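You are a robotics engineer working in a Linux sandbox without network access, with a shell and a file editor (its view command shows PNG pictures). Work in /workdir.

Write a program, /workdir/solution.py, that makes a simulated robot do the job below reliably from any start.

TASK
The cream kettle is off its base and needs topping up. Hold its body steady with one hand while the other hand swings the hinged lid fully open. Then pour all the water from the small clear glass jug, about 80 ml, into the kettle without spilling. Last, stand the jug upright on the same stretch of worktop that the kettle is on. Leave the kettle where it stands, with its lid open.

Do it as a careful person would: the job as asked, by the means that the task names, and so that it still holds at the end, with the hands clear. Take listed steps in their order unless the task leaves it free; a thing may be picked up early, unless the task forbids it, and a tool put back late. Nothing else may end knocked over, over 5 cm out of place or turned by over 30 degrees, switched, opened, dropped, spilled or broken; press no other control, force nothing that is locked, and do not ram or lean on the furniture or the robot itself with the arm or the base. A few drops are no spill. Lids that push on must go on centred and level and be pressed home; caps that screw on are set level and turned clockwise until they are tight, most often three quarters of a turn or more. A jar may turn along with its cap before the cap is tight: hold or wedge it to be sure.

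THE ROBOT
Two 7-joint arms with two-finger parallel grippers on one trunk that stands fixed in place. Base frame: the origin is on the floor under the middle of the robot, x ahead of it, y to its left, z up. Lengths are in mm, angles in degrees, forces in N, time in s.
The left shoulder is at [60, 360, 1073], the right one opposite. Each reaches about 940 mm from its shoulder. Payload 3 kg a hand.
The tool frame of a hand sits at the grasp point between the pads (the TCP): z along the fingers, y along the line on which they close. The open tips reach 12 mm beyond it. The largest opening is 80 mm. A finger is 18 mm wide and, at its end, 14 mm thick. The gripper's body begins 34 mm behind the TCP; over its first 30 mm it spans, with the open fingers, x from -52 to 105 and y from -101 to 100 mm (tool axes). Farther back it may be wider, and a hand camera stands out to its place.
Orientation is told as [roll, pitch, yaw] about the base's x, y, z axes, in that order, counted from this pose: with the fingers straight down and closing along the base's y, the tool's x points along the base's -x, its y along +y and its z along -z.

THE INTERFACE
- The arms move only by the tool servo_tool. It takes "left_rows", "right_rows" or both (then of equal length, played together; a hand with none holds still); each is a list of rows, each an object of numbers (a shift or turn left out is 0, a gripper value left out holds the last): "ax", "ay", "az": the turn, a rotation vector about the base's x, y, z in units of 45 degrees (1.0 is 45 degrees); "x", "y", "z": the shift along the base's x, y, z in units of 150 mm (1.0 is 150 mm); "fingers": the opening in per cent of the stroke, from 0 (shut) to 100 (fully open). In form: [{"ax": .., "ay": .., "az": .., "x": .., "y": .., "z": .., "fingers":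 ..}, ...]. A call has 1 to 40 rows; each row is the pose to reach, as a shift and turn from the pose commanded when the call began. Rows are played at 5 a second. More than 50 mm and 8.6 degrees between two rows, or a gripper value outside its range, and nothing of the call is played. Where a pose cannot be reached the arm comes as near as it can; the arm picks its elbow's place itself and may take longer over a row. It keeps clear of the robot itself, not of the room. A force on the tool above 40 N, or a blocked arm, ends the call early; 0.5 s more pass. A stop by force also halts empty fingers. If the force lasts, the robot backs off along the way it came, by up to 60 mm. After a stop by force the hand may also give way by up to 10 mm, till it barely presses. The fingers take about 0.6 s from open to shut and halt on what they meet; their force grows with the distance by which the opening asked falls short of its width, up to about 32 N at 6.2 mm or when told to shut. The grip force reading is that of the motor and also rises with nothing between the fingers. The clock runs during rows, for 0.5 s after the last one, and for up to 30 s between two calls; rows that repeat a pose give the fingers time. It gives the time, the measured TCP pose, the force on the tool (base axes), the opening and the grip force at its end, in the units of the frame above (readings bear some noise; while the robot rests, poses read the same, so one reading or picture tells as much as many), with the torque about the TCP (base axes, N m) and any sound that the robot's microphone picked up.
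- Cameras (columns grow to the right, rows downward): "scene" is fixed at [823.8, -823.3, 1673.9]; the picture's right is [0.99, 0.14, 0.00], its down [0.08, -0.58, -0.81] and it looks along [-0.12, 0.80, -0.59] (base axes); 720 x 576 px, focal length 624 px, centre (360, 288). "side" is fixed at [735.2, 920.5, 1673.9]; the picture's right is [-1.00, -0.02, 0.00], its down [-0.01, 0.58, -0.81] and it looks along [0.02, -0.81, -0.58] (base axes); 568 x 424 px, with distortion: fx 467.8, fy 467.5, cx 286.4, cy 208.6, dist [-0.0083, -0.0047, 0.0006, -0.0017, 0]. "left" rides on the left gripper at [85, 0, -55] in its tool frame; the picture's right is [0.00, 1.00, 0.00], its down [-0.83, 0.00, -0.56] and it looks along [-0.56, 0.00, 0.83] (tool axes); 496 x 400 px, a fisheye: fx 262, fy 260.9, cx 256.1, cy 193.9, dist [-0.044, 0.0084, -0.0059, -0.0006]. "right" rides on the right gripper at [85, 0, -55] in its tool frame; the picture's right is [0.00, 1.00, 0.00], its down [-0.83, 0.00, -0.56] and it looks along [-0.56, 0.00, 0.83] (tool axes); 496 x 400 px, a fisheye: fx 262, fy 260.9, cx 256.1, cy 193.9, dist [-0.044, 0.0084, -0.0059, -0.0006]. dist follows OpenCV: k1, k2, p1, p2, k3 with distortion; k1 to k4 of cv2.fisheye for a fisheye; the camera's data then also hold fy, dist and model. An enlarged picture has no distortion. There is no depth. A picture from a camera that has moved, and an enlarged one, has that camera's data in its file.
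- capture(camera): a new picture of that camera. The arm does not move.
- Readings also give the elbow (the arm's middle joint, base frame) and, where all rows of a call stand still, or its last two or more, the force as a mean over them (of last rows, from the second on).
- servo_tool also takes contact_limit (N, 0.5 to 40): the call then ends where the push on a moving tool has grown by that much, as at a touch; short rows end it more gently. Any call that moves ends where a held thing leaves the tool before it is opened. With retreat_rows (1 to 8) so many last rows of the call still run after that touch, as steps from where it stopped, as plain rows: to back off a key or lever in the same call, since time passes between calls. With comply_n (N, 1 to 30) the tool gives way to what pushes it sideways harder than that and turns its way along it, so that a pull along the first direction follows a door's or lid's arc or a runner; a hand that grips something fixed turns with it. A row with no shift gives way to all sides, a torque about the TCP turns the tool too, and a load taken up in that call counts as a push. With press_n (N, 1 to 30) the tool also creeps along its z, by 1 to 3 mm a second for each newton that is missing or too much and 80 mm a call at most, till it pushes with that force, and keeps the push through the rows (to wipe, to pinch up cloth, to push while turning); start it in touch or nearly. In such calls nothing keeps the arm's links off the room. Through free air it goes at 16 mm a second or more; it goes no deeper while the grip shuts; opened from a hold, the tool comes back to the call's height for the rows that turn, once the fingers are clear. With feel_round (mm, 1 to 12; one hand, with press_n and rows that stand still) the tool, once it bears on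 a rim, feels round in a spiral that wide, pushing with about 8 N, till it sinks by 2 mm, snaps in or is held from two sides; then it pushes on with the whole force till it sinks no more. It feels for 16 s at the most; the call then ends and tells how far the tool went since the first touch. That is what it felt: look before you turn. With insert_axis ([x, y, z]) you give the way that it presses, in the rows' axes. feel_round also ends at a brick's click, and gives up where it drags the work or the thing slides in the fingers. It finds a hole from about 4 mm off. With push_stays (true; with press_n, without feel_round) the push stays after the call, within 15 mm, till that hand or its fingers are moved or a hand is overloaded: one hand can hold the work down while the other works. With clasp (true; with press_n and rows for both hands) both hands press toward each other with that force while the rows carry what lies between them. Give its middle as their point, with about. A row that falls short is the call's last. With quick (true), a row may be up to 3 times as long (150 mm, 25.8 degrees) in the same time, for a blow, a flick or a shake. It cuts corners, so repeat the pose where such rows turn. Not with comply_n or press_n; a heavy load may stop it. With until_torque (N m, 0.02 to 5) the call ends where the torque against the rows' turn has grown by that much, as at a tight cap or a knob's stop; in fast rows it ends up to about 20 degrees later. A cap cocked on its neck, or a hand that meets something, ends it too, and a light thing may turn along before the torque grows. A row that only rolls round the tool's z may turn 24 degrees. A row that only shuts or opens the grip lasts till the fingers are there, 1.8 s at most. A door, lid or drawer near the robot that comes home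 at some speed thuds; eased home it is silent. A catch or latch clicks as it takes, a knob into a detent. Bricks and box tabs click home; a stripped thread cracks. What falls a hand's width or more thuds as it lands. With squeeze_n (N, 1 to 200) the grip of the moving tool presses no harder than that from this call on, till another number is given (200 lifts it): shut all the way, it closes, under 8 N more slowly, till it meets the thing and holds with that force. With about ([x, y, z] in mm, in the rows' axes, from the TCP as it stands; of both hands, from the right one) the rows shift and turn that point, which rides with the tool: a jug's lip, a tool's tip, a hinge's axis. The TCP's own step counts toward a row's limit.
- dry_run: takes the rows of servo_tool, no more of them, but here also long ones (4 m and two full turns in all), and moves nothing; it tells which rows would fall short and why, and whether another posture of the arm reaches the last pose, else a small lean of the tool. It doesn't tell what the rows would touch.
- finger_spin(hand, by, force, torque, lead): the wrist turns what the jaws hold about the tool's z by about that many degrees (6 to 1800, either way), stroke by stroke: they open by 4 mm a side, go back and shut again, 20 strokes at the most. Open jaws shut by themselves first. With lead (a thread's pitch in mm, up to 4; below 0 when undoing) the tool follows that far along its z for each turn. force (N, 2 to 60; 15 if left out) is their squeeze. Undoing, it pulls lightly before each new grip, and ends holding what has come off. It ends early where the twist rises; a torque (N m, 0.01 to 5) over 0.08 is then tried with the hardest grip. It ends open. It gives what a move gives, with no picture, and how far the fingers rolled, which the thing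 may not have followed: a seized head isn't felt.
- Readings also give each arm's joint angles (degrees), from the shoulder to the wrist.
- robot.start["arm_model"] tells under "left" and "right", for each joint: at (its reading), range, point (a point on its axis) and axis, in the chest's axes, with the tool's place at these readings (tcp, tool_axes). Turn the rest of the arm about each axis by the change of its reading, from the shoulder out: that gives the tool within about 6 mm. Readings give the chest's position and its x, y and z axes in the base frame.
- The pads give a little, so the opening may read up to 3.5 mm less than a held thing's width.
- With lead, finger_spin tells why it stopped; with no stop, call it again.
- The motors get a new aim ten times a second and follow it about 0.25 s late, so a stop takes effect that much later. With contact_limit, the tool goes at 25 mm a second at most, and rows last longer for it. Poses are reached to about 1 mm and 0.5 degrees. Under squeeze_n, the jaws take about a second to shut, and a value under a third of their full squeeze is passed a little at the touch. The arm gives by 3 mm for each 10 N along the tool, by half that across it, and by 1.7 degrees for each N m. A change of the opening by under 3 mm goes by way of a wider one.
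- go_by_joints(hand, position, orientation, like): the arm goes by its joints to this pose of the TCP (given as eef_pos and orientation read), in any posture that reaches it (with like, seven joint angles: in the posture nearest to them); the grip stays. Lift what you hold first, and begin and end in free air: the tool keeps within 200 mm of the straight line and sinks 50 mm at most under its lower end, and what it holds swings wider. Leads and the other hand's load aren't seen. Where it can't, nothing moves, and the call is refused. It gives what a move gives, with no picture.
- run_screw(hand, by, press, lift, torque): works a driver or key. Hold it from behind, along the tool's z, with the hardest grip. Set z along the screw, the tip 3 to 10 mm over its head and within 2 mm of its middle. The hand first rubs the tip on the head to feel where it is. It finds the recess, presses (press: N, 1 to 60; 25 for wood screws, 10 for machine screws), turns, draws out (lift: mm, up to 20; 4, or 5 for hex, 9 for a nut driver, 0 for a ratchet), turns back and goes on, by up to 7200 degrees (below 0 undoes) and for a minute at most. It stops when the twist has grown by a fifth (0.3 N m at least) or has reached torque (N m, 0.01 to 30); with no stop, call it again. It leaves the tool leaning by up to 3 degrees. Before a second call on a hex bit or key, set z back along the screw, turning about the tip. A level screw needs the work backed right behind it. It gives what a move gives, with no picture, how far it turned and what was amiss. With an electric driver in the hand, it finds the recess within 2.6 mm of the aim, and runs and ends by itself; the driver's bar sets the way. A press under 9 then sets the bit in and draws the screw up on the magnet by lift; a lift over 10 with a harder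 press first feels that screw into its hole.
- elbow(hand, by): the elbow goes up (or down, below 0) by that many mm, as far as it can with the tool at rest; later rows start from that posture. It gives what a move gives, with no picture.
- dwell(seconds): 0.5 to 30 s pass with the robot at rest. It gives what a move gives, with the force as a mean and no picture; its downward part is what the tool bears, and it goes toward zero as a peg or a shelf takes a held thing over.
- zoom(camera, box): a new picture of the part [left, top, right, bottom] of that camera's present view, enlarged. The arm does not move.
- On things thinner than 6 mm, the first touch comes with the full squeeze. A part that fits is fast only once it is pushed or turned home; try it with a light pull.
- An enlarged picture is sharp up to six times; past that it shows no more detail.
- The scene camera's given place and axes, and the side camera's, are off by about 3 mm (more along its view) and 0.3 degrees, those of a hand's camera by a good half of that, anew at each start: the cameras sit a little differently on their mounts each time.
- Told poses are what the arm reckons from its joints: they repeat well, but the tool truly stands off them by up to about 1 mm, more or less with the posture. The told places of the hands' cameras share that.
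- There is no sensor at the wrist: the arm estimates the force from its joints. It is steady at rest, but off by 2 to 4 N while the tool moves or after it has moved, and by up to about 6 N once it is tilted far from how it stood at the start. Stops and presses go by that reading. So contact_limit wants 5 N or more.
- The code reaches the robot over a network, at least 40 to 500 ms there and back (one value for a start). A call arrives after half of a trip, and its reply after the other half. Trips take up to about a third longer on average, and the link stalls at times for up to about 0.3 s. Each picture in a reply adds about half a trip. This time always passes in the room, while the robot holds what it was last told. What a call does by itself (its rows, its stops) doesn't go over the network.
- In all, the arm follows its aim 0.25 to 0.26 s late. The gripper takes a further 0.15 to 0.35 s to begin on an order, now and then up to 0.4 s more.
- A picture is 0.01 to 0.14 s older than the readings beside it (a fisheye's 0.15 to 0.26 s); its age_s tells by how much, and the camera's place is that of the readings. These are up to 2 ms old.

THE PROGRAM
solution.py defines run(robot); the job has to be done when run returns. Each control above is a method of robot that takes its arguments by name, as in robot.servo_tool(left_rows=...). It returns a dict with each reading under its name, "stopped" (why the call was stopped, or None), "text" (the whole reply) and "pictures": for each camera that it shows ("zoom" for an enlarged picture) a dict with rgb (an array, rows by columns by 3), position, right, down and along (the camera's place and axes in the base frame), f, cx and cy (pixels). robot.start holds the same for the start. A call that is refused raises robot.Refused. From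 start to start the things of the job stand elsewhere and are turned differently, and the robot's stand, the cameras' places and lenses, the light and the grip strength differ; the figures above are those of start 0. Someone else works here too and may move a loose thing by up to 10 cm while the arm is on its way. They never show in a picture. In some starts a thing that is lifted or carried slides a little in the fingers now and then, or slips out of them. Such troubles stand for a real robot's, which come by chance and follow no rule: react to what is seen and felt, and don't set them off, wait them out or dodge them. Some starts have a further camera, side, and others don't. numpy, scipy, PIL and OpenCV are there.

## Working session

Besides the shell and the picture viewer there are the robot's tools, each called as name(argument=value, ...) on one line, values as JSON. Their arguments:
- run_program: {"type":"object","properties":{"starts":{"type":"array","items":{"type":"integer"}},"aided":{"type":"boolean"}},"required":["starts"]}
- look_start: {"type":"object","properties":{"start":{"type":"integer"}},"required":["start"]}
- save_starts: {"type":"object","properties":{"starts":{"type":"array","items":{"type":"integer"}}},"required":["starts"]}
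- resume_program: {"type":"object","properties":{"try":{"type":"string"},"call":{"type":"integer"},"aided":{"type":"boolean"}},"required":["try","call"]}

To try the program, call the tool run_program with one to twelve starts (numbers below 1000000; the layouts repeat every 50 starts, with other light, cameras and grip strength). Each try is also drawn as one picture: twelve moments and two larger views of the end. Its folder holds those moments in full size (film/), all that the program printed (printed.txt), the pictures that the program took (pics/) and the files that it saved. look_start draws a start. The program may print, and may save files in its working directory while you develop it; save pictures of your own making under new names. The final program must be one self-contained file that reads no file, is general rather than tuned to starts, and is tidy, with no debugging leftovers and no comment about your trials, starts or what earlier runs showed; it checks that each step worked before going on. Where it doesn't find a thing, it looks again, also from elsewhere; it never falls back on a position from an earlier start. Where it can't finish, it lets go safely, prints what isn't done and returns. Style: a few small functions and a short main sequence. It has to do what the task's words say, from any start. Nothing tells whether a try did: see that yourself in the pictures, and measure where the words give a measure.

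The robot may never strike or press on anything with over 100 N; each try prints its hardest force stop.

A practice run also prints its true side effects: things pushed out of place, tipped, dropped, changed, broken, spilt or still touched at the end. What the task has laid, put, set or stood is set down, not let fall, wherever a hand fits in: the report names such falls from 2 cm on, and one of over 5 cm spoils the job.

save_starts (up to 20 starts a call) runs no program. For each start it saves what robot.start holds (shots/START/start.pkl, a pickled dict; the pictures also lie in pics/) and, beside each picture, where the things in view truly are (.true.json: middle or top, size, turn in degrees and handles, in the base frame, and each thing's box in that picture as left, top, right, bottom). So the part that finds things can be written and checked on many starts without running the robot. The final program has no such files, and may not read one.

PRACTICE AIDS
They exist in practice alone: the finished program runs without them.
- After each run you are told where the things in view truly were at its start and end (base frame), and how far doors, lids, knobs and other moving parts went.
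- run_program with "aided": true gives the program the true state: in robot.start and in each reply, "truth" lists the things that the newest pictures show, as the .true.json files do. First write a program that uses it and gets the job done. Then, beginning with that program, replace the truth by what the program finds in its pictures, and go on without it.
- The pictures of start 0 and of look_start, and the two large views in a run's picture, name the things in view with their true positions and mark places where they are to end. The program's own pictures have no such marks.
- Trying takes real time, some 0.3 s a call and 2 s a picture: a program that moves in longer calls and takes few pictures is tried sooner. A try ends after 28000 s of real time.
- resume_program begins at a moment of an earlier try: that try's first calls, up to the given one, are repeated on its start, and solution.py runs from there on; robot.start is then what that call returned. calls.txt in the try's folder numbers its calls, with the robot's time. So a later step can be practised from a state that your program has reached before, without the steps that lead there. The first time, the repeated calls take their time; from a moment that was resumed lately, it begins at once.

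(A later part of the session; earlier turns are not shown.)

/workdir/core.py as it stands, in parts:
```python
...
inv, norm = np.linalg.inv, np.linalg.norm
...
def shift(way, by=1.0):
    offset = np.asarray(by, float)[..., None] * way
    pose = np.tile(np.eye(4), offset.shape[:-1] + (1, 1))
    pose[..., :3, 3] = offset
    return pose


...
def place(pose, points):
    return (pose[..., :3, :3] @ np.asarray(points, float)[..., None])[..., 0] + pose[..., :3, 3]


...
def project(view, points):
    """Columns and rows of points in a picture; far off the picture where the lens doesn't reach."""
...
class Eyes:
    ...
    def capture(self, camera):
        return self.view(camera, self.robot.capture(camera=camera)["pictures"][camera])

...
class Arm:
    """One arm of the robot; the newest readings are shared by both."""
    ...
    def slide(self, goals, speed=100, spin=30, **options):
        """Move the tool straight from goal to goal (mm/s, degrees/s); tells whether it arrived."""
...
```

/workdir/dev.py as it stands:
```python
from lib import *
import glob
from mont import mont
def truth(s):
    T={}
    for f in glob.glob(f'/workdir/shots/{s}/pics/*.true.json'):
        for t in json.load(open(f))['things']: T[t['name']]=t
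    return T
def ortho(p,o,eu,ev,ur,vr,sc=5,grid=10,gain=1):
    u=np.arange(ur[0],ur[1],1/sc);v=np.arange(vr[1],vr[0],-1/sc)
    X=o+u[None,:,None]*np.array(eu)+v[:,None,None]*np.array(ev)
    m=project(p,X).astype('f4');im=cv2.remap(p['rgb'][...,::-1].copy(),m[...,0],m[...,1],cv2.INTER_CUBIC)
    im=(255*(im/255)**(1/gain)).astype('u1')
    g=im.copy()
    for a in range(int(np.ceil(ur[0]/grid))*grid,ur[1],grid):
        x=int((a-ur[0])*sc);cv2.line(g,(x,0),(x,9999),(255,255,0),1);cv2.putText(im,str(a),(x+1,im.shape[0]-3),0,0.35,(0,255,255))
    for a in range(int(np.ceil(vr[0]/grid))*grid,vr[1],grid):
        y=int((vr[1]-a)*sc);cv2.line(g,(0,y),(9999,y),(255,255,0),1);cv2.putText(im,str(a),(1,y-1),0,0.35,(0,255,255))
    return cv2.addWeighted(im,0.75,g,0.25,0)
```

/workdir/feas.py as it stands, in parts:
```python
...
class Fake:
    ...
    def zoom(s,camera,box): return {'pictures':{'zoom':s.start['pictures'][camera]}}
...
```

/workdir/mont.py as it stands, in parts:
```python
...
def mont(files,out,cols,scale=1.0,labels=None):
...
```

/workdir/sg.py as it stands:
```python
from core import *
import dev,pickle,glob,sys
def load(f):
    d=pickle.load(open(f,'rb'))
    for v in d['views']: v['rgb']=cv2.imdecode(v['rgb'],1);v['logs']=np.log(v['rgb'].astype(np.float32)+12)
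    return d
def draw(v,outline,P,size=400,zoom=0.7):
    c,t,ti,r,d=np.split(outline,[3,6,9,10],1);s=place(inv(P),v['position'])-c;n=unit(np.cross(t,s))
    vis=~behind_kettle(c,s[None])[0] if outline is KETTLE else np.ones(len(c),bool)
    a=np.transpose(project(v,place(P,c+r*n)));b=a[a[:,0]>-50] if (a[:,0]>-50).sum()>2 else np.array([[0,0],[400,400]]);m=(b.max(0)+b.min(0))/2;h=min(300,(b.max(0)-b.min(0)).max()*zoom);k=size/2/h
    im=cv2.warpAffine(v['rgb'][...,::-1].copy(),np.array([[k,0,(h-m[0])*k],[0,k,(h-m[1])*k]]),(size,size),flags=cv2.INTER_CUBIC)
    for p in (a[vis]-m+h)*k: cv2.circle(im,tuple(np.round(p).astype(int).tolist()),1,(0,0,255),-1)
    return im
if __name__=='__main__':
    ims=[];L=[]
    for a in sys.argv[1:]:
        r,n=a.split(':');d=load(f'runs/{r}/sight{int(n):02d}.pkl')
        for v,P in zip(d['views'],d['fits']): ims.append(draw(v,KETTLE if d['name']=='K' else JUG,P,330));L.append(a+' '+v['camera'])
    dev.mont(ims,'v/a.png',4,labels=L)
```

```bash
cd /workdir; for s in 0 2 14; do echo == $s; cat runs/014_start$s/log.txt; done; grep -v -E "capture|zoom" runs/014_start0/trace.txt | sed -n 30,60p;  echo; grep -v -E "capture|zoom" runs/014_start2/trace.txt | sed -n 25,55p
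```

```text
== 0
6 39s #1 K err -1.4 1.5 0.3 [0.43, 0.13, 0.12, 0.22]  lid False/-0.0
6 43s #2 J err -1.4 -0.6 -0.3 [0.46, -0.03, 0.41, 0.52]  water True
9 73s #3 K err -2.0 0.2 -0.2 [0.27]  lid False/-0.0
10 82s plan lid left handle [2.69, 3.54]
18 108s #4 moved? K False err -2.0 0.2 -0.2
41 230s #5 K err -2.6 1.6 -0.4 [0.38, 0.15, 0.16, 0.19]  lid True/81.9
41 234s #6 J err -1.1 -0.4 -0.6 [0.46, 0.04, 0.39, 0.53]  water True
45 260s #7 J err -0.0 0.1 0.5 [0.75]  water True
46 269s plan jug left 4.0+4.9 a32 az168 cam- h101 to-51 dq28 aside -44
52 289s #8 moved? J False err -0.0 0.1 0.5
56 313s held taken off [0.0, -0.0, -0.0] tilt 0 0 gap 62.8
57 338s TROUBLE the jug didn't come up with the hand
65 421s #10 K err -2.7 1.3 -0.5 [0.38, 0.15, 0.18, 0.19]  lid True/81.9
65 424s #11 J err 92.3 -347.6 -93.3 [0.08, -0.08, -0.01, 0.08] UNSURE water True
65 424s TROUBLE the jug isn't seen standing
71 464s #12 K err -1.8 -0.3 -0.2 [0.39, 0.25, 0.25, 0.19]  lid True/81.9
71 468s #13 J err 93.9 -344.4 123.9 [0.11, 0.04, -0.01, 0.05] UNSURE water True
71 468s TROUBLE the jug isn't seen standing
77 499s #14 K err -3.0 1.4 -0.4 [0.38, 0.17, 0.11, 0.2]  lid True/81.9
77 502s #15 J err 91.2 -341.4 -90.1 [0.09, 0.0, 0.06, 0.07] UNSURE water True
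77 502s TROUBLE the jug isn't seen standing
83 530s #16 K err -2.5 1.3 -0.6 [0.38, 0.14, 0.18, 0.19]  lid True/81.9
83 534s #17 J err 2.8 19.3 12.1 [-0.03, -0.06, -0.02, 0.1] UNSURE water False
83 534s TROUBLE the jug isn't seen standing
89 564s #18 K err -1.9 -0.2 -0.2 [0.39, 0.25, 0.25, 0.19]  lid True/81.9
89 568s #19 J err 93.2 -345.0 124.0 [0.11, 0.02, -0.01, 0.06] UNSURE water True
89 568s TROUBLE the jug isn't seen standing
95 598s #20 K err -3.0 1.5 -0.4 [0.38, 0.17, 0.1, 0.2]  lid True/81.9
95 603s #21 J err 89.4 -341.0 94.0 [0.1, -0.02, 0.05, 0.07] UNSURE water True
95 604s TROUBLE the jug isn't seen standing
101 632s #22 K err -2.9 1.2 -0.5 [0.38, 0.13, 0.19, 0.19]  lid True/81.9
101 636s #23 J err 3.8 20.8 6.1 [-0.03, -0.05, -0.01, 0.1] UNSURE water False
101 636s TROUBLE the jug isn't seen standing
107 671s #24 K err -1.6 -0.1 -0.3 [0.39, 0.25, 0.25, 0.19]  lid True/81.9
107 675s #25 J err 93.9 -344.7 125.0 [0.11, 0.02, 0.0, 0.06] UNSURE water True
107 675s TROUBLE the jug isn't seen standing
113 708s #26 K err -3.0 1.6 -0.3 [0.38, 0.17, 0.1, 0.2]  lid True/81.9
113 711s #27 J err 91.0 -339.4 84.5 [0.1, -0.03, 0.06, 0.07] UNSURE water True
113 711s TROUBLE the jug isn't seen standing
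119 743s #28 K err -2.5 1.2 -0.5 [0.38, 0.13, 0.18, 0.19]  lid True/81.9
119 746s #29 J err 90.1 -347.1 -93.8 [0.08, -0.07, -0.0, 0.07] UNSURE water True
119 746s TROUBLE the jug isn't seen standing
125 779s #30 K err -1.9 -0.5 -0.0 [0.39, 0.26, 0.24, 0.19]  lid True/81.9
125 782s #31 J err 94.1 -344.9 124.3 [0.11, 0.03, -0.0, 0.06] UNSURE water True
125 782s TROUBLE the jug isn't seen standing
131 811s #32 K err -3.5 1.2 -0.2 [0.38, 0.17, 0.11, 0.19]  lid True/81.9
131 815s #33 J err 89.9 -340.8 126.4 [0.1, -0.02, 0.06, 0.06] UNSURE water True
131 815s TROUBLE the jug isn't seen standing
== 2
6 30s #1 K err -4.8 -1.0 -0.5 [0.46, 0.09, 0.23, 0.35]  lid False/-0.0
6 33s #2 J err -3.4 -2.3 -1.3 [0.63, 0.06, 0.28, 0.52]  water False
9 61s #3 K err -1.0 0.2 0.1 [0.2]  lid False/-0.0
10 69s plan lid left handle [2.18, 4.0]
16 88s #4 moved? K False err -1.0 0.2 0.1
37 204s #5 K err -5.2 -2.1 0.2 [0.39, 0.06, 0.21, 0.3]  lid True/81.8
37 207s #6 J err -3.4 -2.9 -0.3 [0.45, 0.04, 0.28, 0.52]  water False
41 230s #7 J err -1.0 0.9 0.8 [0.71]  water True
42 242s plan jug left 1.3+4.7 a11 az34 cam+ h86 to50 dq75 aside 32
48 269s #8 moved? J False err -1.0 0.9 0.8
52 286s held taken off [0.0, -2.0, -1.0] tilt 0 0 gap 63.0
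54 331s TROUBLE the left arm was stopped on its way
62 414s #10 K err -5.3 -1.5 -0.2 [0.38, 0.07, 0.22, 0.3]  lid True/81.8
62 417s #11 J err 171.7 -148.0 -179.2 [0.09, -0.07, -0.03, 0.02] UNSURE water False
62 417s TROUBLE the jug isn't seen standing
68 458s #12 K err -4.2 -0.0 -0.2 [0.4, 0.04, 0.21, 0.3]  lid True/81.8
68 462s #13 J err 262.6 -100.2 172.6 [0.04, 0.01, 0.01, 0.07] UNSURE water True
68 462s TROUBLE the jug isn't seen standing
74 497s #14 K err -4.3 -0.9 0.2 [0.39, 0.09, 0.26, 0.3]  lid True/81.8
74 499s #15 J err 254.9 -100.2 -75.7 [0.13, -0.05, 0.04, 0.08] UNSURE water True
74 499s TROUBLE the jug isn't seen standing
80 531s #16 K err -5.2 -1.8 -0.0 [0.39, 0.07, 0.22, 0.3]  lid True/81.8
80 534s #17 J err -11.7 12.0 -72.9 [0.02, -0.03, -0.01, 0.02] UNSURE water True
80 534s TROUBLE the jug isn't seen standing
86 567s #18 K err -4.2 -0.2 -0.1 [0.39, 0.04, 0.22, 0.3]  lid True/81.8
86 570s #19 J err 263.1 -99.8 172.1 [0.03, 0.01, 0.02, 0.07] UNSURE water True
86 570s TROUBLE the jug isn't seen standing
92 602s #20 K err -4.0 -0.9 0.3 [0.39, 0.1, 0.25, 0.3]  lid True/81.8
92 605s #21 J err 255.4 -101.6 -62.9 [0.14, -0.03, 0.07, 0.07] UNSURE water True
92 605s TROUBLE the jug isn't seen standing
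98 634s #22 K err -5.3 -1.9 0.1 [0.4, 0.07, 0.22, 0.3]  lid True/81.8
98 637s #23 J err -11.4 15.1 -165.0 [0.03, -0.04, -0.01, 0.02] UNSURE water True
98 637s TROUBLE the jug isn't seen standing
104 671s #24 K err -4.2 -0.3 -0.1 [0.4, 0.05, 0.21, 0.3]  lid True/81.8
104 674s #25 J err 263.2 -101.8 177.0 [0.04, 0.03, 0.0, 0.06] UNSURE water True
104 674s TROUBLE the jug isn't seen standing
110 707s #26 K err -4.5 -0.6 0.0 [0.39, 0.11, 0.26, 0.3]  lid True/81.8
110 710s #27 J err 254.7 -101.7 -76.3 [0.12, -0.05, 0.05, 0.08] UNSURE water True
110 710s TROUBLE the jug isn't seen standing
116 743s #28 K err -5.1 -1.6 -0.0 [0.39, 0.07, 0.22, 0.3]  lid True/81.8
116 745s #29 J err -10.9 14.5 -166.6 [0.03, -0.04, 0.01, 0.01] UNSURE water True
116 745s TROUBLE the jug isn't seen standing
122 780s #30 K err -4.2 -0.4 -0.1 [0.4, 0.04, 0.21, 0.3]  lid True/81.8
122 783s #31 J err 258.0 -104.2 167.7 [0.14, 0.01, 0.03, 0.07] UNSURE water True
122 783s TROUBLE the jug isn't seen standing
128 822s #32 K err -4.2 -0.6 0.2 [0.39, 0.1, 0.26, 0.3]  lid True/81.8
128 826s #33 J err 139.0 -184.2 94.8 [0.1, 0.0, -0.01, 0.01] UNSURE water False
128 826s TROUBLE the jug isn't seen standing
== 14
6 38s #1 K err -0.2 -1.0 0.8 [0.41, 0.39, 0.2, 0.17]  lid False/-0.0
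6 42s #2 J err -1.3 -0.1 -1.0 [0.35, 0.17, 0.47, 0.41]  water True
9 68s #3 K err -1.5 0.2 0.1 [0.29]  lid False/-0.0
10 77s plan lid left spout [3.23, 3.66]
16 94s #4 moved? K False err -1.5 0.2 0.1
35 198s #5 K err 0.1 -1.2 0.4 [0.23, 0.31, 0.15, 0.13]  lid True/81.9
35 203s #6 J err -1.3 0.2 -1.6 [0.35, 0.18, 0.46, 0.42]  water True
39 225s #7 J err -0.6 -0.1 -0.5 [0.74]  water True
40 234s plan jug right 1.8+5.8 a13 az-19 cam+ h98 to-44 dq79 aside -52
47 262s #8 moved? J False err -0.6 -0.1 -0.5
51 282s held taken off [0.0, -0.0, -0.0] tilt 0 0 gap 62.9
58 314s #10 moved? K False err 0.1 -1.2 0.4
59 323s held up off [0.0, 0.0, -1.0] tilt 1 0 gap 62.4
62 411s held mid off [-0.0, 1.0, -1.0] tilt 83 83 gap 62.1
64 548s held end off [-0.0, 2.0, 1.0] tilt 124 124 gap 62.1
70 574s held down off [0.0, -1.0, -1.0] tilt 1 0 gap 62.1
79 601s #15 K err 0.3 -0.6 0.5 [0.23, 0.29, 0.14, 0.13]  lid True/81.8
79 605s #16 J err -1.7 -0.9 -0.9 [0.38, 0.17, 0.37, 0.4]  water False
83 618s #17 J err 0.4 -1.4 -0.6 [0.6, 0.66, 0.74, 0.7]  water False
43 dwell 
46 114.3 go_by l dq 0.9 [409.8, 419.6, 1419.9] F [2.0, -0.9, 0.5] gap 50.8 q [1, -24, -7, 90, -3, 114, -31]  
47 120.8 go_by l dq 0.2 [639.6, 390.4, 1259.1] F [1.1, 0.9, 1.2] gap 50.8 q [-15, 15, 6, 70, 17, 107, -73]  
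48 122.9 go_by l dq 0.3 [766.8, 454.9, 1040.8] F [-0.9, 0.7, 0.9] gap 50.8 q [-31, 55, 19, 51, 37, 101, -114]  
53 127.9 servo l n3 [766.6, 454.9, 1040.8] F [-0.7, 0.7, 1.1] gap 80.0 q [-31, 54, 19, 51, 37, 101, -114]  
54 132.5 servo l n7 [757.7, 379.8, 992.0] F [0.0, 1.9, 1.4] gap 80.0 q [-28, 47, 20, 71, 39, 88, -118]  
55 134.5 servo l n3 [757.7, 380.0, 992.4] F [-0.3, 1.4, 1.5] gap 62.8 q [-28, 47, 20, 71, 39, 88, -119]  
57 138.1 servo l n8 [757.2, 379.2, 1061.4] F [-0.6, 1.3, 0.9] gap 0.0 q [-29, 43, 21, 68, 40, 92, -114] stopped in row 8 (left hand): the held thing left the tool; the commanded pose is now the measured one 
58 139.9 servo l n3 [757.3, 379.1, 1061.4] F [-0.6, 1.4, 1.1] gap 28.0 q [-29, 43, 21, 68, 40, 92, -114]  
59 142.2 servo l n7 [765.8, 454.8, 1110.4] F [-0.7, 2.1, 1.0] gap 28.0 q [-30, 55, 21, 41, 37, 108, -107]  
60 144.3 go_by l dq 4.7 [635.9, 378.7, 1289.2] F [1.0, 1.7, 0.5] gap 28.0 q [-18, 16, 11, 65, 16, 111, -68]  
61 146.4 go_by l dq 0.3 [409.8, 420.3, 1419.7] F [1.2, -1.2, 1.6] gap 28.0 q [2, -24, -7, 90, -3, 114, -31]  
66 161.7 go_by l dq 1.3 [480.7, 169.1, 1390.1] F [-0.2, -0.4, 1.5] gap 28.0 q [7, -9, 15, 80, 2, 108, 23]  
67 164.1 go_by r dq 2.1 [480.3, -170.0, 1389.5] F [-2.3, -0.2, -1.5] gap 51.2 q [8, -9, 14, 80, 2, 108, 22]  
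72 179.9 go_by l dq 5.5 [560.5, 330.7, 1380.4] F [0.6, -0.8, 1.0] gap 28.0 q [0, -2, 3, 74, 0, 108, -37]  
73 182.3 go_by r dq 4.8 [560.4, -330.2, 1380.0] F [0.2, 0.0, -0.4] gap 51.2 q [1, -2, 2, 74, 0, 108, -36]  
78 194.7 go_by r dq 0.9 [409.8, -420.1, 1420.0] F [-2.2, 1.6, -1.0] gap 51.2 q [1, -24, -7, 90, -3, 114, -31]  
79 196.5 go_by l dq 0.8 [409.6, 420.6, 1420.0] F [-0.1, -1.8, 1.8] gap 28.0 q [1, -24, -7, 89, -3, 114, -31]  
84 211.2 go_by l dq 0.9 [480.0, 170.1, 1390.0] F [0.9, 0.8, 1.0] gap 28.0 q [6, -9, 15, 80, 2, 109, 22]  
85 213.7 go_by r dq 0.9 [480.5, -169.4, 1389.8] F [-0.7, 0.2, -0.6] gap 51.2 q [6, -9, 15, 80, 2, 108, 22]  
90 227.7 go_by l dq 5.9 [559.5, 329.9, 1380.3] F [-1.0, 0.3, 1.4] gap 28.0 q [0, -2, 3, 74, 0, 108, -37]  
91 230.1 go_by r dq 6.0 [559.9, -330.6, 1380.1] F [-0.6, 0.0, -1.1] gap 51.2 q [0, -2, 3, 74, 0, 108, -37]  
96 244.5 go_by l dq 1.3 [411.4, 419.0, 1420.0] F [0.3, 0.1, 1.7] gap 28.0 q [1, -24, -6, 89, -3, 114, -31]  
97 246.3 go_by r dq 1.1 [409.9, -420.7, 1419.5] F [-0.8, 2.1, -0.5] gap 51.2 q [1, -24, -7, 90, -3, 114, -32]  
102 261.6 go_by l dq 0.6 [480.8, 169.3, 1389.6] F [0.3, -0.2, 1.8] gap 28.0 q [6, -9, 16, 80, 2, 108, 22]  
103 263.8 go_by r dq 0.6 [480.1, -169.4, 1390.0] F [-1.4, 1.0, -0.3] gap 51.2 q [6, -9, 16, 80, 2, 109, 22]  
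108 280.6 go_by l dq 6.2 [560.2, 329.4, 1380.6] F [0.3, -1.4, 0.6] gap 28.0 q [0, -2, 4, 74, 0, 108, -37]  
109 283.0 go_by r dq 6.2 [560.7, -329.9, 1380.3] F [-1.4, 0.9, -0.3] gap 51.2 q [0, -2, 4, 74, 0, 108, -37]  
114 296.2 go_by l dq 0.6 [409.4, 420.4, 1420.4] F [1.0, 0.3, 0.2] gap 28.0 q [2, -24, -7, 90, -3, 114, -31]  
115 298.0 go_by r dq 0.5 [409.5, -420.1, 1420.1] F [-0.9, 1.0, -0.3] gap 51.2 q [2, -24, -7, 90, -3, 114, -31]  
120 310.9 go_by l dq 1.1 [479.4, 169.1, 1389.8] F [0.9, 0.5, 1.7] gap 28.0 q [7, -9, 15, 80, 2, 108, 22]  

38 102.1 go_by l dq 2.3 [612.3, 296.6, 1175.9] F [1.3, 3.0, 2.2] gap 50.7 q [11, -2, 3, 108, -24, 75, -86]  
39 dwell 
42 107.2 go_by l dq 0.4 [409.9, 420.3, 1419.6] F [2.2, 2.7, -0.3] gap 50.7 q [2, -24, -7, 90, -3, 114, -31]  
43 116.9 go_by l dq 0.6 [530.2, 456.2, 1226.4] F [-0.2, 3.6, 2.6] gap 50.7 q [18, -14, -8, 120, -55, 90, -32]  
44 119.2 go_by l dq 3.6 [547.2, 296.0, 1007.0] F [0.1, 2.2, 4.8] gap 50.7 q [32, -4, -7, 151, -108, 66, -33]  
49 124.9 servo l n3 [547.1, 296.1, 1007.0] F [0.0, 1.8, 3.8] gap 79.8 q [32, -4, -7, 151, -107, 66, -33]  
50 129.6 servo l n7 [616.3, 350.4, 990.1] F [-0.6, 1.5, 3.3] gap 79.8 q [25, 5, -12, 141, -117, 59, -30]  
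51 131.5 servo l n3 [616.7, 350.4, 990.3] F [-1.0, 2.0, 3.5] gap 63.0 q [25, 5, -12, 141, -117, 59, -30]  
53 135.1 servo l n8 [616.6, 350.1, 1058.8] F [-0.7, 2.2, -0.5] gap 61.9 q [25, -4, -12, 141, -114, 56, -39]  
54 139.5 go_by l dq 1.9 [662.0, 244.2, 1265.6] F [0.4, 3.2, 1.4] gap 0.0 q [37, -6, -12, 120, -97, 66, -60] stopped (left hand): the held thing left the tool; the commanded pose is now the measured one thud
55 141.6 servo l n3 [662.1, 244.2, 1265.1] F [0.5, 3.1, 1.8] gap 28.0 q [37, -6, -12, 120, -97, 66, -60]  
56 143.9 servo l n7 [593.2, 186.9, 1272.8] F [0.4, 3.4, 0.2] gap 28.0 q [42, -12, -5, 125, -92, 76, -61]  
57 146.1 go_by l dq 0.3 [525.8, 398.9, 1335.6] F [0.2, 3.2, 1.8] gap 28.0 q [22, -18, -6, 107, -47, 95, -46]  
58 148.2 go_by l dq 0.3 [409.8, 420.0, 1420.0] F [2.9, 2.4, -0.9] gap 28.0 q [2, -24, -8, 90, -3, 114, -31]  
63 163.5 go_by l dq 2.0 [480.2, 169.6, 1389.6] F [2.1, 1.6, -0.1] gap 28.0 q [8, -9, 14, 80, 2, 108, 22]  
64 166.0 go_by r dq 1.6 [480.1, -170.0, 1389.6] F [1.2, 0.0, 1.0] gap 51.2 q [7, -9, 15, 80, 2, 108, 22]  
69 183.1 go_by l dq 4.9 [559.9, 330.4, 1379.9] F [0.1, 1.4, 0.1] gap 28.0 q [1, -2, 2, 74, 0, 108, -37]  
70 185.6 go_by r dq 5.2 [560.0, -330.7, 1379.9] F [-1.0, -0.4, 1.5] gap 51.2 q [1, -2, 3, 74, 0, 108, -37]  
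75 198.1 go_by l dq 0.6 [410.0, 420.6, 1420.0] F [1.1, 1.6, -1.9] gap 28.0 q [2, -24, -7, 89, -3, 114, -31]  
76 200.6 go_by r dq 0.8 [410.6, -419.2, 1420.3] F [-0.3, 0.3, 3.0] gap 51.2 q [1, -24, -7, 89, -3, 114, -31]  
81 216.6 go_by l dq 1.0 [479.9, 169.9, 1390.1] F [0.6, 2.8, 2.0] gap 28.0 q [7, -9, 15, 80, 2, 108, 22]  
82 219.7 go_by r dq 1.0 [480.4, -170.2, 1390.1] F [0.2, 1.1, 3.2] gap 51.2 q [7, -9, 15, 80, 2, 108, 22]  
87 234.0 go_by l dq 5.7 [559.8, 330.2, 1380.2] F [1.1, 1.6, -1.4] gap 28.0 q [0, -2, 3, 74, 0, 108, -37]  
88 237.3 go_by r dq 5.7 [560.2, -329.8, 1380.0] F [0.9, -0.3, 2.0] gap 51.2 q [0, -2, 3, 74, 0, 108, -36]  
93 251.2 go_by l dq 0.7 [410.3, 418.9, 1419.9] F [-0.3, 4.0, -0.8] gap 28.0 q [1, -24, -7, 90, -3, 114, -31]  
94 253.7 go_by r dq 0.6 [410.8, -420.1, 1419.6] F [-0.8, -0.9, 1.8] gap 51.2 q [2, -24, -7, 89, -3, 114, -32]  
99 268.3 go_by l dq 1.0 [479.6, 169.9, 1389.9] F [0.4, 0.5, 0.7] gap 28.0 q [7, -9, 15, 80, 2, 108, 22]  
100 271.4 go_by r dq 1.2 [480.6, -170.5, 1389.6] F [-0.4, 0.5, 2.9] gap 51.2 q [7, -9, 15, 80, 2, 108, 22]  
105 286.9 go_by l dq 5.7 [559.4, 330.7, 1379.8] F [1.0, 0.6, -1.9] gap 28.0 q [0, -2, 3, 74, 0, 108, -37]  
106 289.4 go_by r dq 5.5 [560.1, -330.3, 1380.4] F [1.0, -2.8, 1.7] gap 51.2 q [0, -2, 3, 74, 0, 108, -37]  
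111 303.2 go_by r dq 0.9 [409.3, -421.2, 1420.2] F [0.5, 1.0, 2.3] gap 51.2 q [1, -24, -7, 90, -3, 114, -32]  
```

View /workdir/runs/014_start0/film.png

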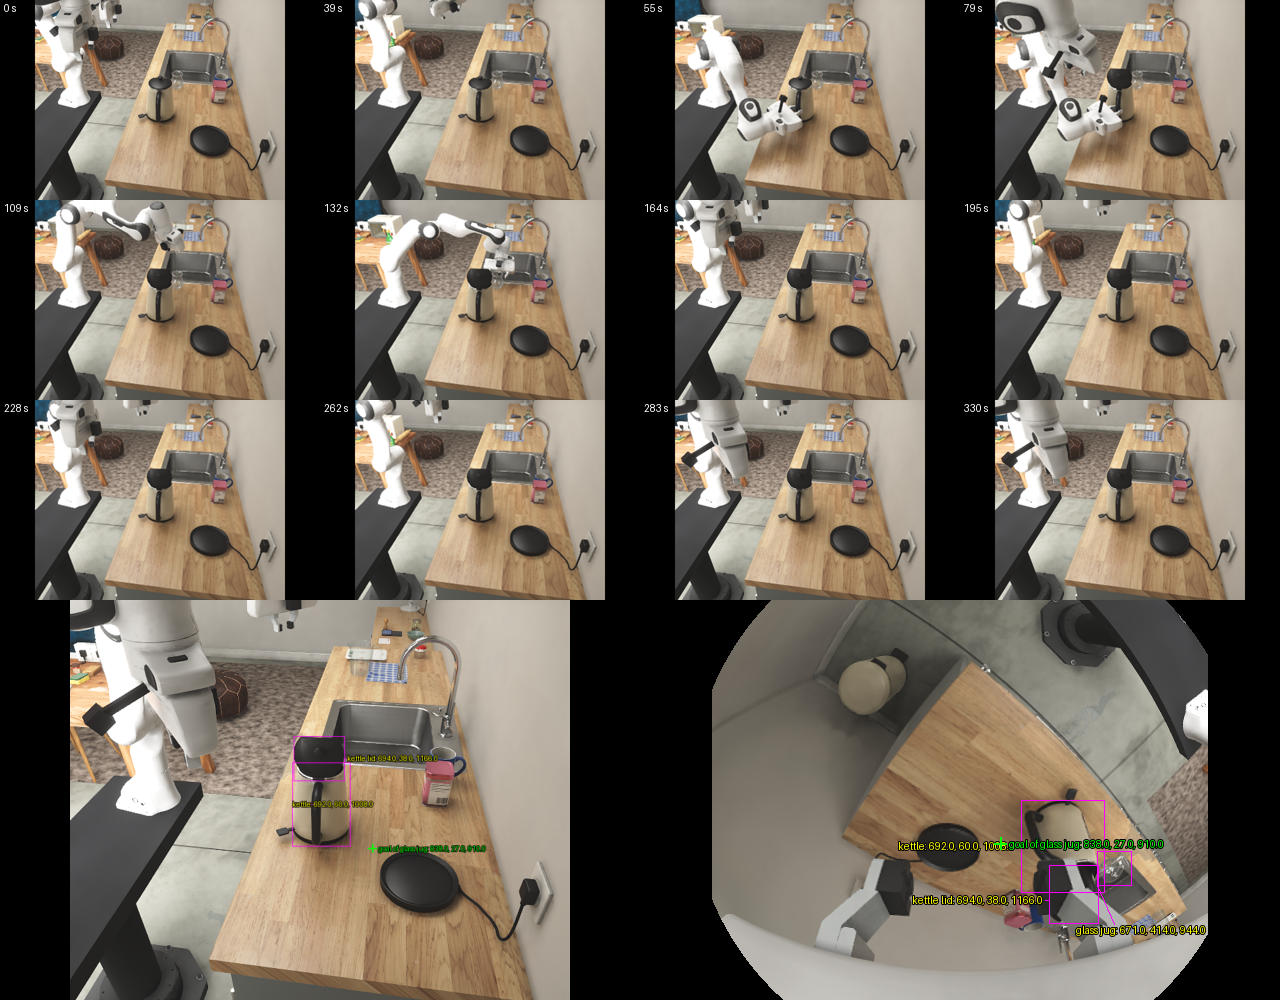

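```bash
cd /workdir && for r in 007_start0 008_start8 009_start8 010_start14 010_start2 011_start14 011_start64; do echo "== $r"; grep -n -i -E "gap (5[5-9]|6[0-9]|0\.)|left the tool" runs/$r/printed.txt | cut -c1-260 | head -12; done; for r in 012_start0 012_start1 012_start4 012_start19 013_start1 013_start19; do echo "== $r"; grep -E "gap (6[0-9]|0\.)|left the tool" runs/$r/trace.txt | cut -c1-200 | head -8; done
```

```text
== 007_start0
== 008_start8
== 009_start8
== 010_start14
25:core.Trouble: the left arm was stopped: stopped (left hand): the held thing left the tool; the commanded pose is now the measured one
== 010_start2
== 011_start14
8:48 84 lost stopped in row 8 (left hand): the held thing left the tool; the commanded pose is now the measured one 1123.5
== 011_start64
== 012_start0
== 012_start1
== 012_start4
== 012_start19
== 013_start1
173 247.1 servo l n3 [619.8, 125.4, 993.7] F [1.1, 3.5, 3.1] gap 63.1 q [-12, 32, 30, 92, 24, 83, -127]  
174 249.3 servo l n8 [620.2, 124.7, 1061.5] F [-0.3, 2.5, -2.7] gap 63.1 q [-14, 29, 31, 88, 25, 90, -123]  
175 251.3 go_by l dq 1.6 [572.8, -107.3, 1289.7] F [-0.4, 2.5, -3.5] gap 63.1 q [9, 12, 29, 85, 36, 62, -68]  
183 257.0 servo l n19 [570.6, -110.5, 1257.6] F [-0.3, 2.0, -2.9] gap 63.1 q [30, 15, 23, 80, -34, 71, -47]  
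184 261.1 servo l n18 [563.4, -118.7, 1255.9] F [2.1, -0.9, -4.2] gap 63.1 q [38, 18, 21, 78, -54, 80, -44]  
186 269.0 servo l n36 [548.1, -141.0, 1260.9] F [3.9, 1.2, -4.5] gap 62.9 q [53, 26, 15, 80, -88, 98, -47]  
195 277.3 servo l n25 [572.2, -106.1, 1290.6] F [-0.8, 1.6, -2.5] gap 62.9 q [9, 11, 28, 86, 36, 61, -67]  
196 279.9 go_by l dq 0.2 [620.7, 127.0, 1062.2] F [-0.9, 2.0, -0.4] gap 62.9 q [-15, 26, 30, 93, 28, 86, -121]  
== 013_start19
```

```bash
cd /workdir && python - <<'E'
from sg import *
ims=[];L=[]
for f in sorted(glob.glob('runs/014_*/held*.pkl')):
    d=load(f);ims.append(d['views'][0]['rgb'][...,::-1].copy());L.append(f[5:-4]+' '+d['tag'])
dev.mont(ims,'v/a.png',3,labels=L)
E
```

```text
(no output)
```

View /workdir/v/a.png

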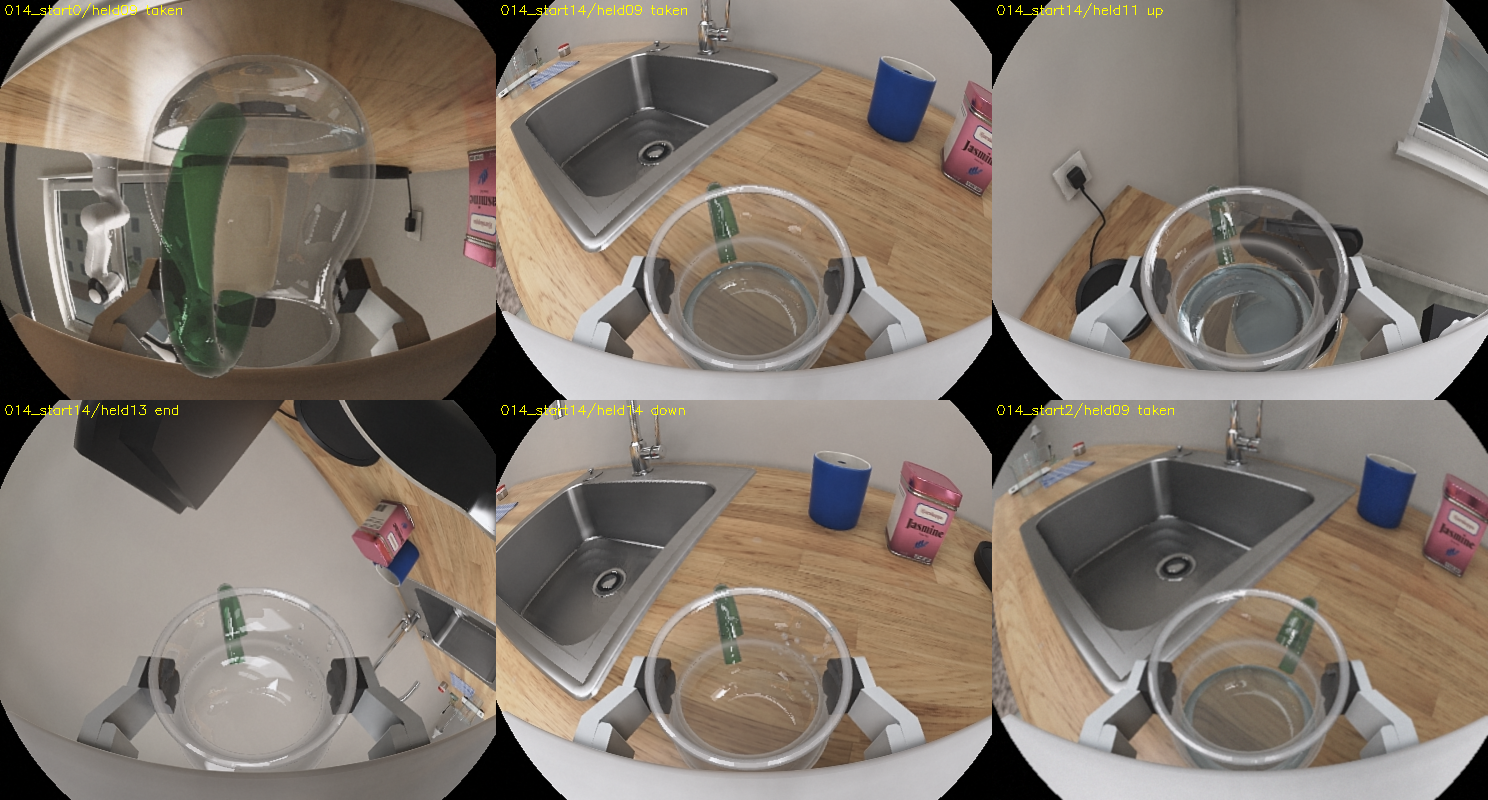

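```bash
cd /workdir && sed -n 48,56p runs/014_start2/calls.txt | cut -c1-200; cat runs/011_start14/printed.txt runs/011_start64/printed.txt | cut -c1-250; cat > solution.py <<'E'
import sys,time,pickle; sys.path.insert(0,'/workdir')
from core import *
def run(robot):
    st=pickle.load(open('/workdir/shots/2/start.pkl','rb'))
    R=dict(robot.start);robot.start.update({k:st[k] for k in('arm_model','chest position','chest axes')})
    a=Arm(robot,'left',R)
    def look(tag):
        r=robot.capture(camera='left');j={t['name']:t for t in r['truth']}.get('glass jug')
        print(tag,R['t'],'gap',a.gap,R['left_finger_force'],'F',R['left_force'],j and np.round(place(inv(a.pose),j['centre']),1),j and (j['tilt'],j['yaw']))
        return j
    print(look('start'))
    for i in range(2):
        R.update(robot.dwell(seconds=2));look('dwell')
    for dz in (5,0,0,10,15,20,20,0,0):
        if dz: ok=a.slide(shift(Z,dz)@a.pose,45)
        else: R.update(robot.dwell(seconds=2))
        look(dz)
        if a.gap<30: break
E
```

```text
48 121.4 s capture
49 124.9 s servo_tool
50 129.6 s servo_tool
51 131.5 s servo_tool
52 131.9 s capture
53 135.1 s servo_tool
54 139.5 s go_by_joints
55 141.6 s servo_tool
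56 143.9 s servo_tool
48 80 ([0.0, 0.0, -1.0], 0, 0, 63.4) ([-0.0, -2.0, -3.0], 3, 0, 62.9) ([-5.0, -3.0, -3.0], 53, 60, 62.9) ([-4.0, -3.0, -3.0], 8, 0, 62.9)
48 80 ([-0.0, -0.0, -1.0], 0, 0, 63.2) ([-1.0, -1.0, -2.0], 0, 0, 63.2) ([-1.0, -1.0, -1.0], 60, 60, 63.2) ([-0.0, -0.0, -2.0], 0, 0, 63.2)
25 80 no way
5 80 no way
62 80 ([0.0, 0.0, -1.0], 0, 0, 63.4) ([0.0, 1.0, -2.0], 1, 0, 62.9) ([0.0, -1.0, -2.0], 60, 60, 62.9) ([1.0, 0.0, -3.0], 1, 0, 62.9)
5 83 no way
25 83 ([0.0, 0.0, -0.0], 0, 0, 63.7) ([0.0, 0.0, -1.0], 0, 0, 63.7) ([20.0, -19.0, 20.0], 18, 60, 62.7) ([9.0, -9.0, 5.0], 14, 0, 62.4)
48 84 lost stopped in row 8 (left hand): the held thing left the tool; the commanded pose is now the measured one 1123.5
30 None ([-0.0, -0.0, 1.0], 0, 0, 8.8) ([6.0, 0.0, -5.0], 11, 0, 8.6) ([4.0, 0.0, -6.0], 69, 60, 8.6) ([6.0, 1.0, -5.0], 10, 0, 8.6)
48 80 ([0.0, -1.0, 0.0], 0, 0, 63.1) ([0.0, 0.0, 0.0], 0, 0, 62.9) ([1.0, -0.0, -0.0], 60, 60, 62.9) ([1.0, -0.0, -1.0], 0, 0, 62.9)
48 80 ([0.0, -0.0, -1.0], 0, 0, 63.1) ([-0.0, -1.0, -1.0], 0, 0, 63.1) ([1.0, 0.0, -1.0], 60, 60, 63.1) ([1.0, 0.0, -1.0], 0, 0, 63.1)
25 80 ([0.0, 0.0, 0.0], 0, 0, 63.3) ([0.0, 0.0, -0.0], 1, 0, 63.3) ([1.0, 0.0, -0.0], 57, 60, 63.3) ([0.0, 1.0, 2.0], 2, 0, 62.9)
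5 80 no way
62 80 ([0.0, -0.0, -1.0], 0, 0, 62.9) ([1.0, -1.0, -1.0], 1, 0, 62.9) ([-1.0, -1.0, -2.0], 57, 60, 62.5) ([-2.0, -2.0, -2.0], 5, 0, 62.5)
5 83 no way
25 83 ([1.0, 1.0, 0.0], 1, 0, 64.0) ([1.0, 1.0, -0.0], 1, 0, 64.0) ([6.0, -5.0, 3.0], 46, 60, 64.0) ([8.0, -7.0, 4.0], 14, 0, 64.0)
48 84 ([-0.0, 0.0, -0.0], 0, 0, 63.8) ([-1.0, 1.0, -1.0], 1, 0, 63.8) ([-0.0, 0.0, -0.0], 59, 60, 63.8) ([-1.0, 0.0, -1.0], 1, 0, 63.8)
30 None ([0.0, 0.0, 0.0], 0, 0, 8.9) ([2.0, 1.0, -2.0], 4, 0, 8.9) ([2.0, 0.0, -4.0], 64, 60, 8.9) ([3.0, 0.0, -3.0], 5, 1, 8.9)
```

resume_program(try="014_start2", call=51, aided=true)

```text
start 2: the program ran to its end; ended at 163 s after 23 calls; force stops 0; side effects: jug is still touched; picture: runs/015_start2/film.png
truly, at the start (base frame, mm): kettle middle [606.0, 12.0, 1008.0], turned 35.0 degrees; kettle lid middle [582.0, -4.0, 1109.0], turned to -0.0 degrees (shut 0.0, open 82.0); glass jug middle [632.0, 352.0, 960.0], turned 3.0 degrees; right sink unit worktop top [788.0, 27.0, 910.0], turned -90.0 degrees
truly, at the end (base frame, mm): kettle middle [606.0, 13.0, 1008.0], turned 35.0 degrees; kettle lid middle [623.0, 26.0, 1166.0], turned to 81.8 degrees (shut 0.0, open 82.0); glass jug middle [631.0, 350.0, 1027.0], turned 3.0 degrees; right sink unit worktop top [788.0, 27.0, 910.0], turned -90.0 degrees; lid middle [958.0, 249.0, 1017.0], turned -90.0 degrees; tea tin middle [958.0, 249.0, 966.0], turned -90.0 degrees; mug middle [998.0, 369.0, 957.0], turned 0.0 degrees; kettle switch middle [681.0, -52.0, 932.0], turned to 0.0 degrees (shut 0.0, open 14.0)
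truly, parts that move: kettle lid turns from 0 (shut) to 82 (open) degrees: -0 at the start, -0 to 81.8 on the way, 81.8 at the end; kettle switch turns from 0 (shut) to 14 (open) degrees: -0 at the start, -0 to -0 on the way, 0 at the end; sink unit cupboard drawer slides from 0 (shut) to 475 (open) mm: 0 at the start, 0 to 0 on the way, 0 at the end
start 131.5 gap 63.0 28.2 F [-1.0, 2.0, 3.5] [-27.5   8.5  17.3] (0, 3.0)
{'name': 'glass jug', 'centre': [631.0, 351.0, 960.0], 'size': [108.0, 85.0, 100.0], 'yaw': 3.0, 'tilt': 0, 'foot_top_z': [910.0, 1010.0]}
dwell 135.0 gap 63.0 27.7 F [-1.0, 2.0, 3.1] [-27.5   8.5  17.3] (0, 3.0)
dwell 138.4 gap 63.0 27.5 F [-1.2, 2.2, 3.0] [-27.5   8.5  17.3] (0, 3.0)
5 140.1 gap 63.0 27.8 F [0.3, 2.7, 0.2] [-27.    8.6  17.2] (0, 3.0)
0 143.6 gap 63.0 27.5 F [0.1, 2.4, 0.5] [-27.7   8.4  17.4] (0, 3.0)
0 147.1 gap 63.0 27.7 F [0.4, 2.3, 0.2] [-27.7   8.4  17.4] (0, 3.0)
10 148.8 gap 63.0 27.7 F [0.3, 2.6, -2.8] [-27.4   8.2  17.2] (0, 3.0)
15 150.7 gap 63.0 27.8 F [-0.4, 1.6, -1.0] [-27.6   8.4  17.3] (0, 3.0)
20 153.4 gap 61.9 28.0 F [-2.5, 1.4, -1.4] [-30.1   8.3  17.6] (2, 3.0)
20 155.5 gap 61.9 27.9 F [-1.8, -1.1, -1.2] [-29.7   8.8  17.1] (2, 3.0)
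0 159.0 gap 61.9 27.8 F [-2.0, -1.2, -1.0] [-29.6   8.7  17.2] (2, 3.0)
0 162.5 gap 61.9 27.9 F [-1.7, -1.3, -0.6] [-29.6   8.7  17.2] (3, 3.0)
```

```bash
cd /workdir && ls runs | tail -4 && cat > solution.py <<'E'
import sys,time,pickle; sys.path.insert(0,'/workdir')
from core import *
def run(robot):
    st=pickle.load(open('/workdir/shots/0/start.pkl','rb'))
    print(robot.start['text'])
    r=robot.capture(camera='left');print([t for t in r['truth'] if 'jug' in t['name']])
    v=st['pictures']['side'];v['axes']=np.array([v[n] for n in('right','down','along')])
    c,w=project(v,np.array([740.,390,990]));print(c,w)
    r=robot.zoom(camera='side',box=[int(c-90),int(w-70),int(c+90),int(w+70)]);print([t for t in r['truth'] if 'jug' in t['name']])
E
```

```text
014_start0
014_start14
014_start2
015_start2
```

resume_program(try="014_start0", call=57, aided=true)

```text
start 0: the program ran to its end; ended at 139 s after 2 calls; force stops 0; side effects: jug tipped; spilled 67 ml or g; something was spilt; picture: runs/016_start0/film.png
truly, at the start (base frame, mm): kettle middle [692.0, 60.0, 1008.0], turned -87.0 degrees; kettle lid middle [691.0, 88.0, 1109.0], turned to -0.0 degrees (shut 0.0, open 82.0); glass jug middle [756.0, 386.0, 960.0], turned 95.0 degrees; right sink unit worktop top [838.0, 27.0, 910.0], turned -90.0 degrees
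truly, at the end (base frame, mm): kettle middle [692.0, 60.0, 1008.0], turned -87.0 degrees; kettle lid middle [694.0, 38.0, 1166.0], turned to 81.9 degrees (shut 0.0, open 82.0); glass jug middle [671.0, 414.0, 944.0], turned 72.0 degrees; right sink unit worktop top [838.0, 27.0, 910.0], turned -90.0 degrees; lid middle [1008.0, 265.0, 1017.0], turned -90.0 degrees; tea tin middle [1008.0, 265.0, 966.0], turned -90.0 degrees; mug middle [1048.0, 385.0, 957.0], turned 0.0 degrees; kettle switch middle [597.0, 31.0, 932.0], turned to 0.0 degrees (shut 0.0, open 14.0); tap spout middle [1000.0, 700.0, 1182.0], turned to 0.0 degrees (shut 0.0, open 60.0); tap lever middle [1078.0, 640.0, 982.0], turned to 0.0 degrees (shut 0.0, open 40.0)
truly, parts that move: kettle lid turns from 0 (shut) to 82 (open) degrees: -0 at the start, -0 to 82 on the way, 81.9 at the end; kettle switch turns from 0 (shut) to 14 (open) degrees: -0 at the start, -0 to -0 on the way, 0 at the end; sink unit cupboard drawer slides from 0 (shut) to 475 (open) mm: 0 at the start, 0 to 0 on the way, 0 at the end; tap spout turns from 0 (shut) to 60 (open) degrees: 0 at the start, 0 to 0 on the way, 0 at the end; tap lever turns from 0 (shut) to 40 (open) degrees: 0 at the start, 0 to 0 on the way, 0 at the end
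t: 138.1
left_eef_pos: [757.3, 379.6, 1061.7]
left_orientation: [-0.1, -57.5, -96.7]
left_force: [-0.6, 1.3, 0.9]
left_wrist_torque: [0.16, 0.15, -0.21]
left_finger_gap: 0.0
left_finger_force: 23.2
left_joint angles: [-28.8, 43.4, 21.0, 67.7, 39.5, 92.2, -113.7]
left_elbow: [314.1, 466.0, 1249.9]
right_eef_pos: [410.3, -419.8, 1419.8]
right_orientation: [-0.2, 0.0, 25.1]
right_force: [-0.7, 1.3, -0.8]
right_wrist_torque: [-0.09, 0.09, 0.03]
right_finger_gap: 51.2
right_finger_force: 0.1
right_joint angles: [2.6, -23.9, -7.6, 89.6, -3.6, 114.0, -31.0]
right_elbow: [7.0, -373.1, 1395.1]
left joints allow a turn about the tool's z of: [100.0, -240.0]
chest position: [-0.1, 0.1, 1073.1]
chest axes: [[1.0, 0.0, 0.0], [0.0, 1.0, 0.0], [0.0, 0.0, 1.0]]
stopped in row 8 (left hand): the held thing left the tool; the commanded pose is now the measured one
[{'name': 'glass jug', 'centre': [671.0, 414.0, 944.0], 'size': [108.0, 85.0, 100.0], 'yaw': 72.0, 'tilt': 98, 'foot_top_z': [873.0, 1014.0]}]
290.62092280783077 346.88051526062713
[{'name': 'glass jug', 'centre': [671.0, 414.0, 944.0], 'size': [108.0, 85.0, 100.0], 'yaw': 72.0, 'tilt': 98, 'foot_top_z': [873.0, 1014.0]}]
```

```bash
cd /workdir && ls runs/016_start0/pics runs/016_start0/film runs/014_start0/film; python - <<'E'
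from sg import *
F=sorted(glob.glob('runs/016_start0/pics/*.png'))[-2:]
dev.mont([cv2.resize(cv2.imread(f),(700,560)) for f in F],'v/a.png',2,labels=F)
E
```

```text
runs/014_start0/film:
00_0s.png
01_39s.png
02_55s.png
03_79s.png
04_109s.png
05_132s.png
06_164s.png
07_195s.png
08_228s.png
09_262s.png
10_283s.png
11_330s.png

runs/016_start0/film:
00_0s.png
01_27s.png
02_32s.png
03_44s.png
04_55s.png
05_69s.png
06_74s.png
07_85s.png
08_96s.png
09_121s.png
10_128s.png
11_139s.png

runs/016_start0/pics:
077_left.json
077_left.png
078_zoom.json
078_zoom.png
```

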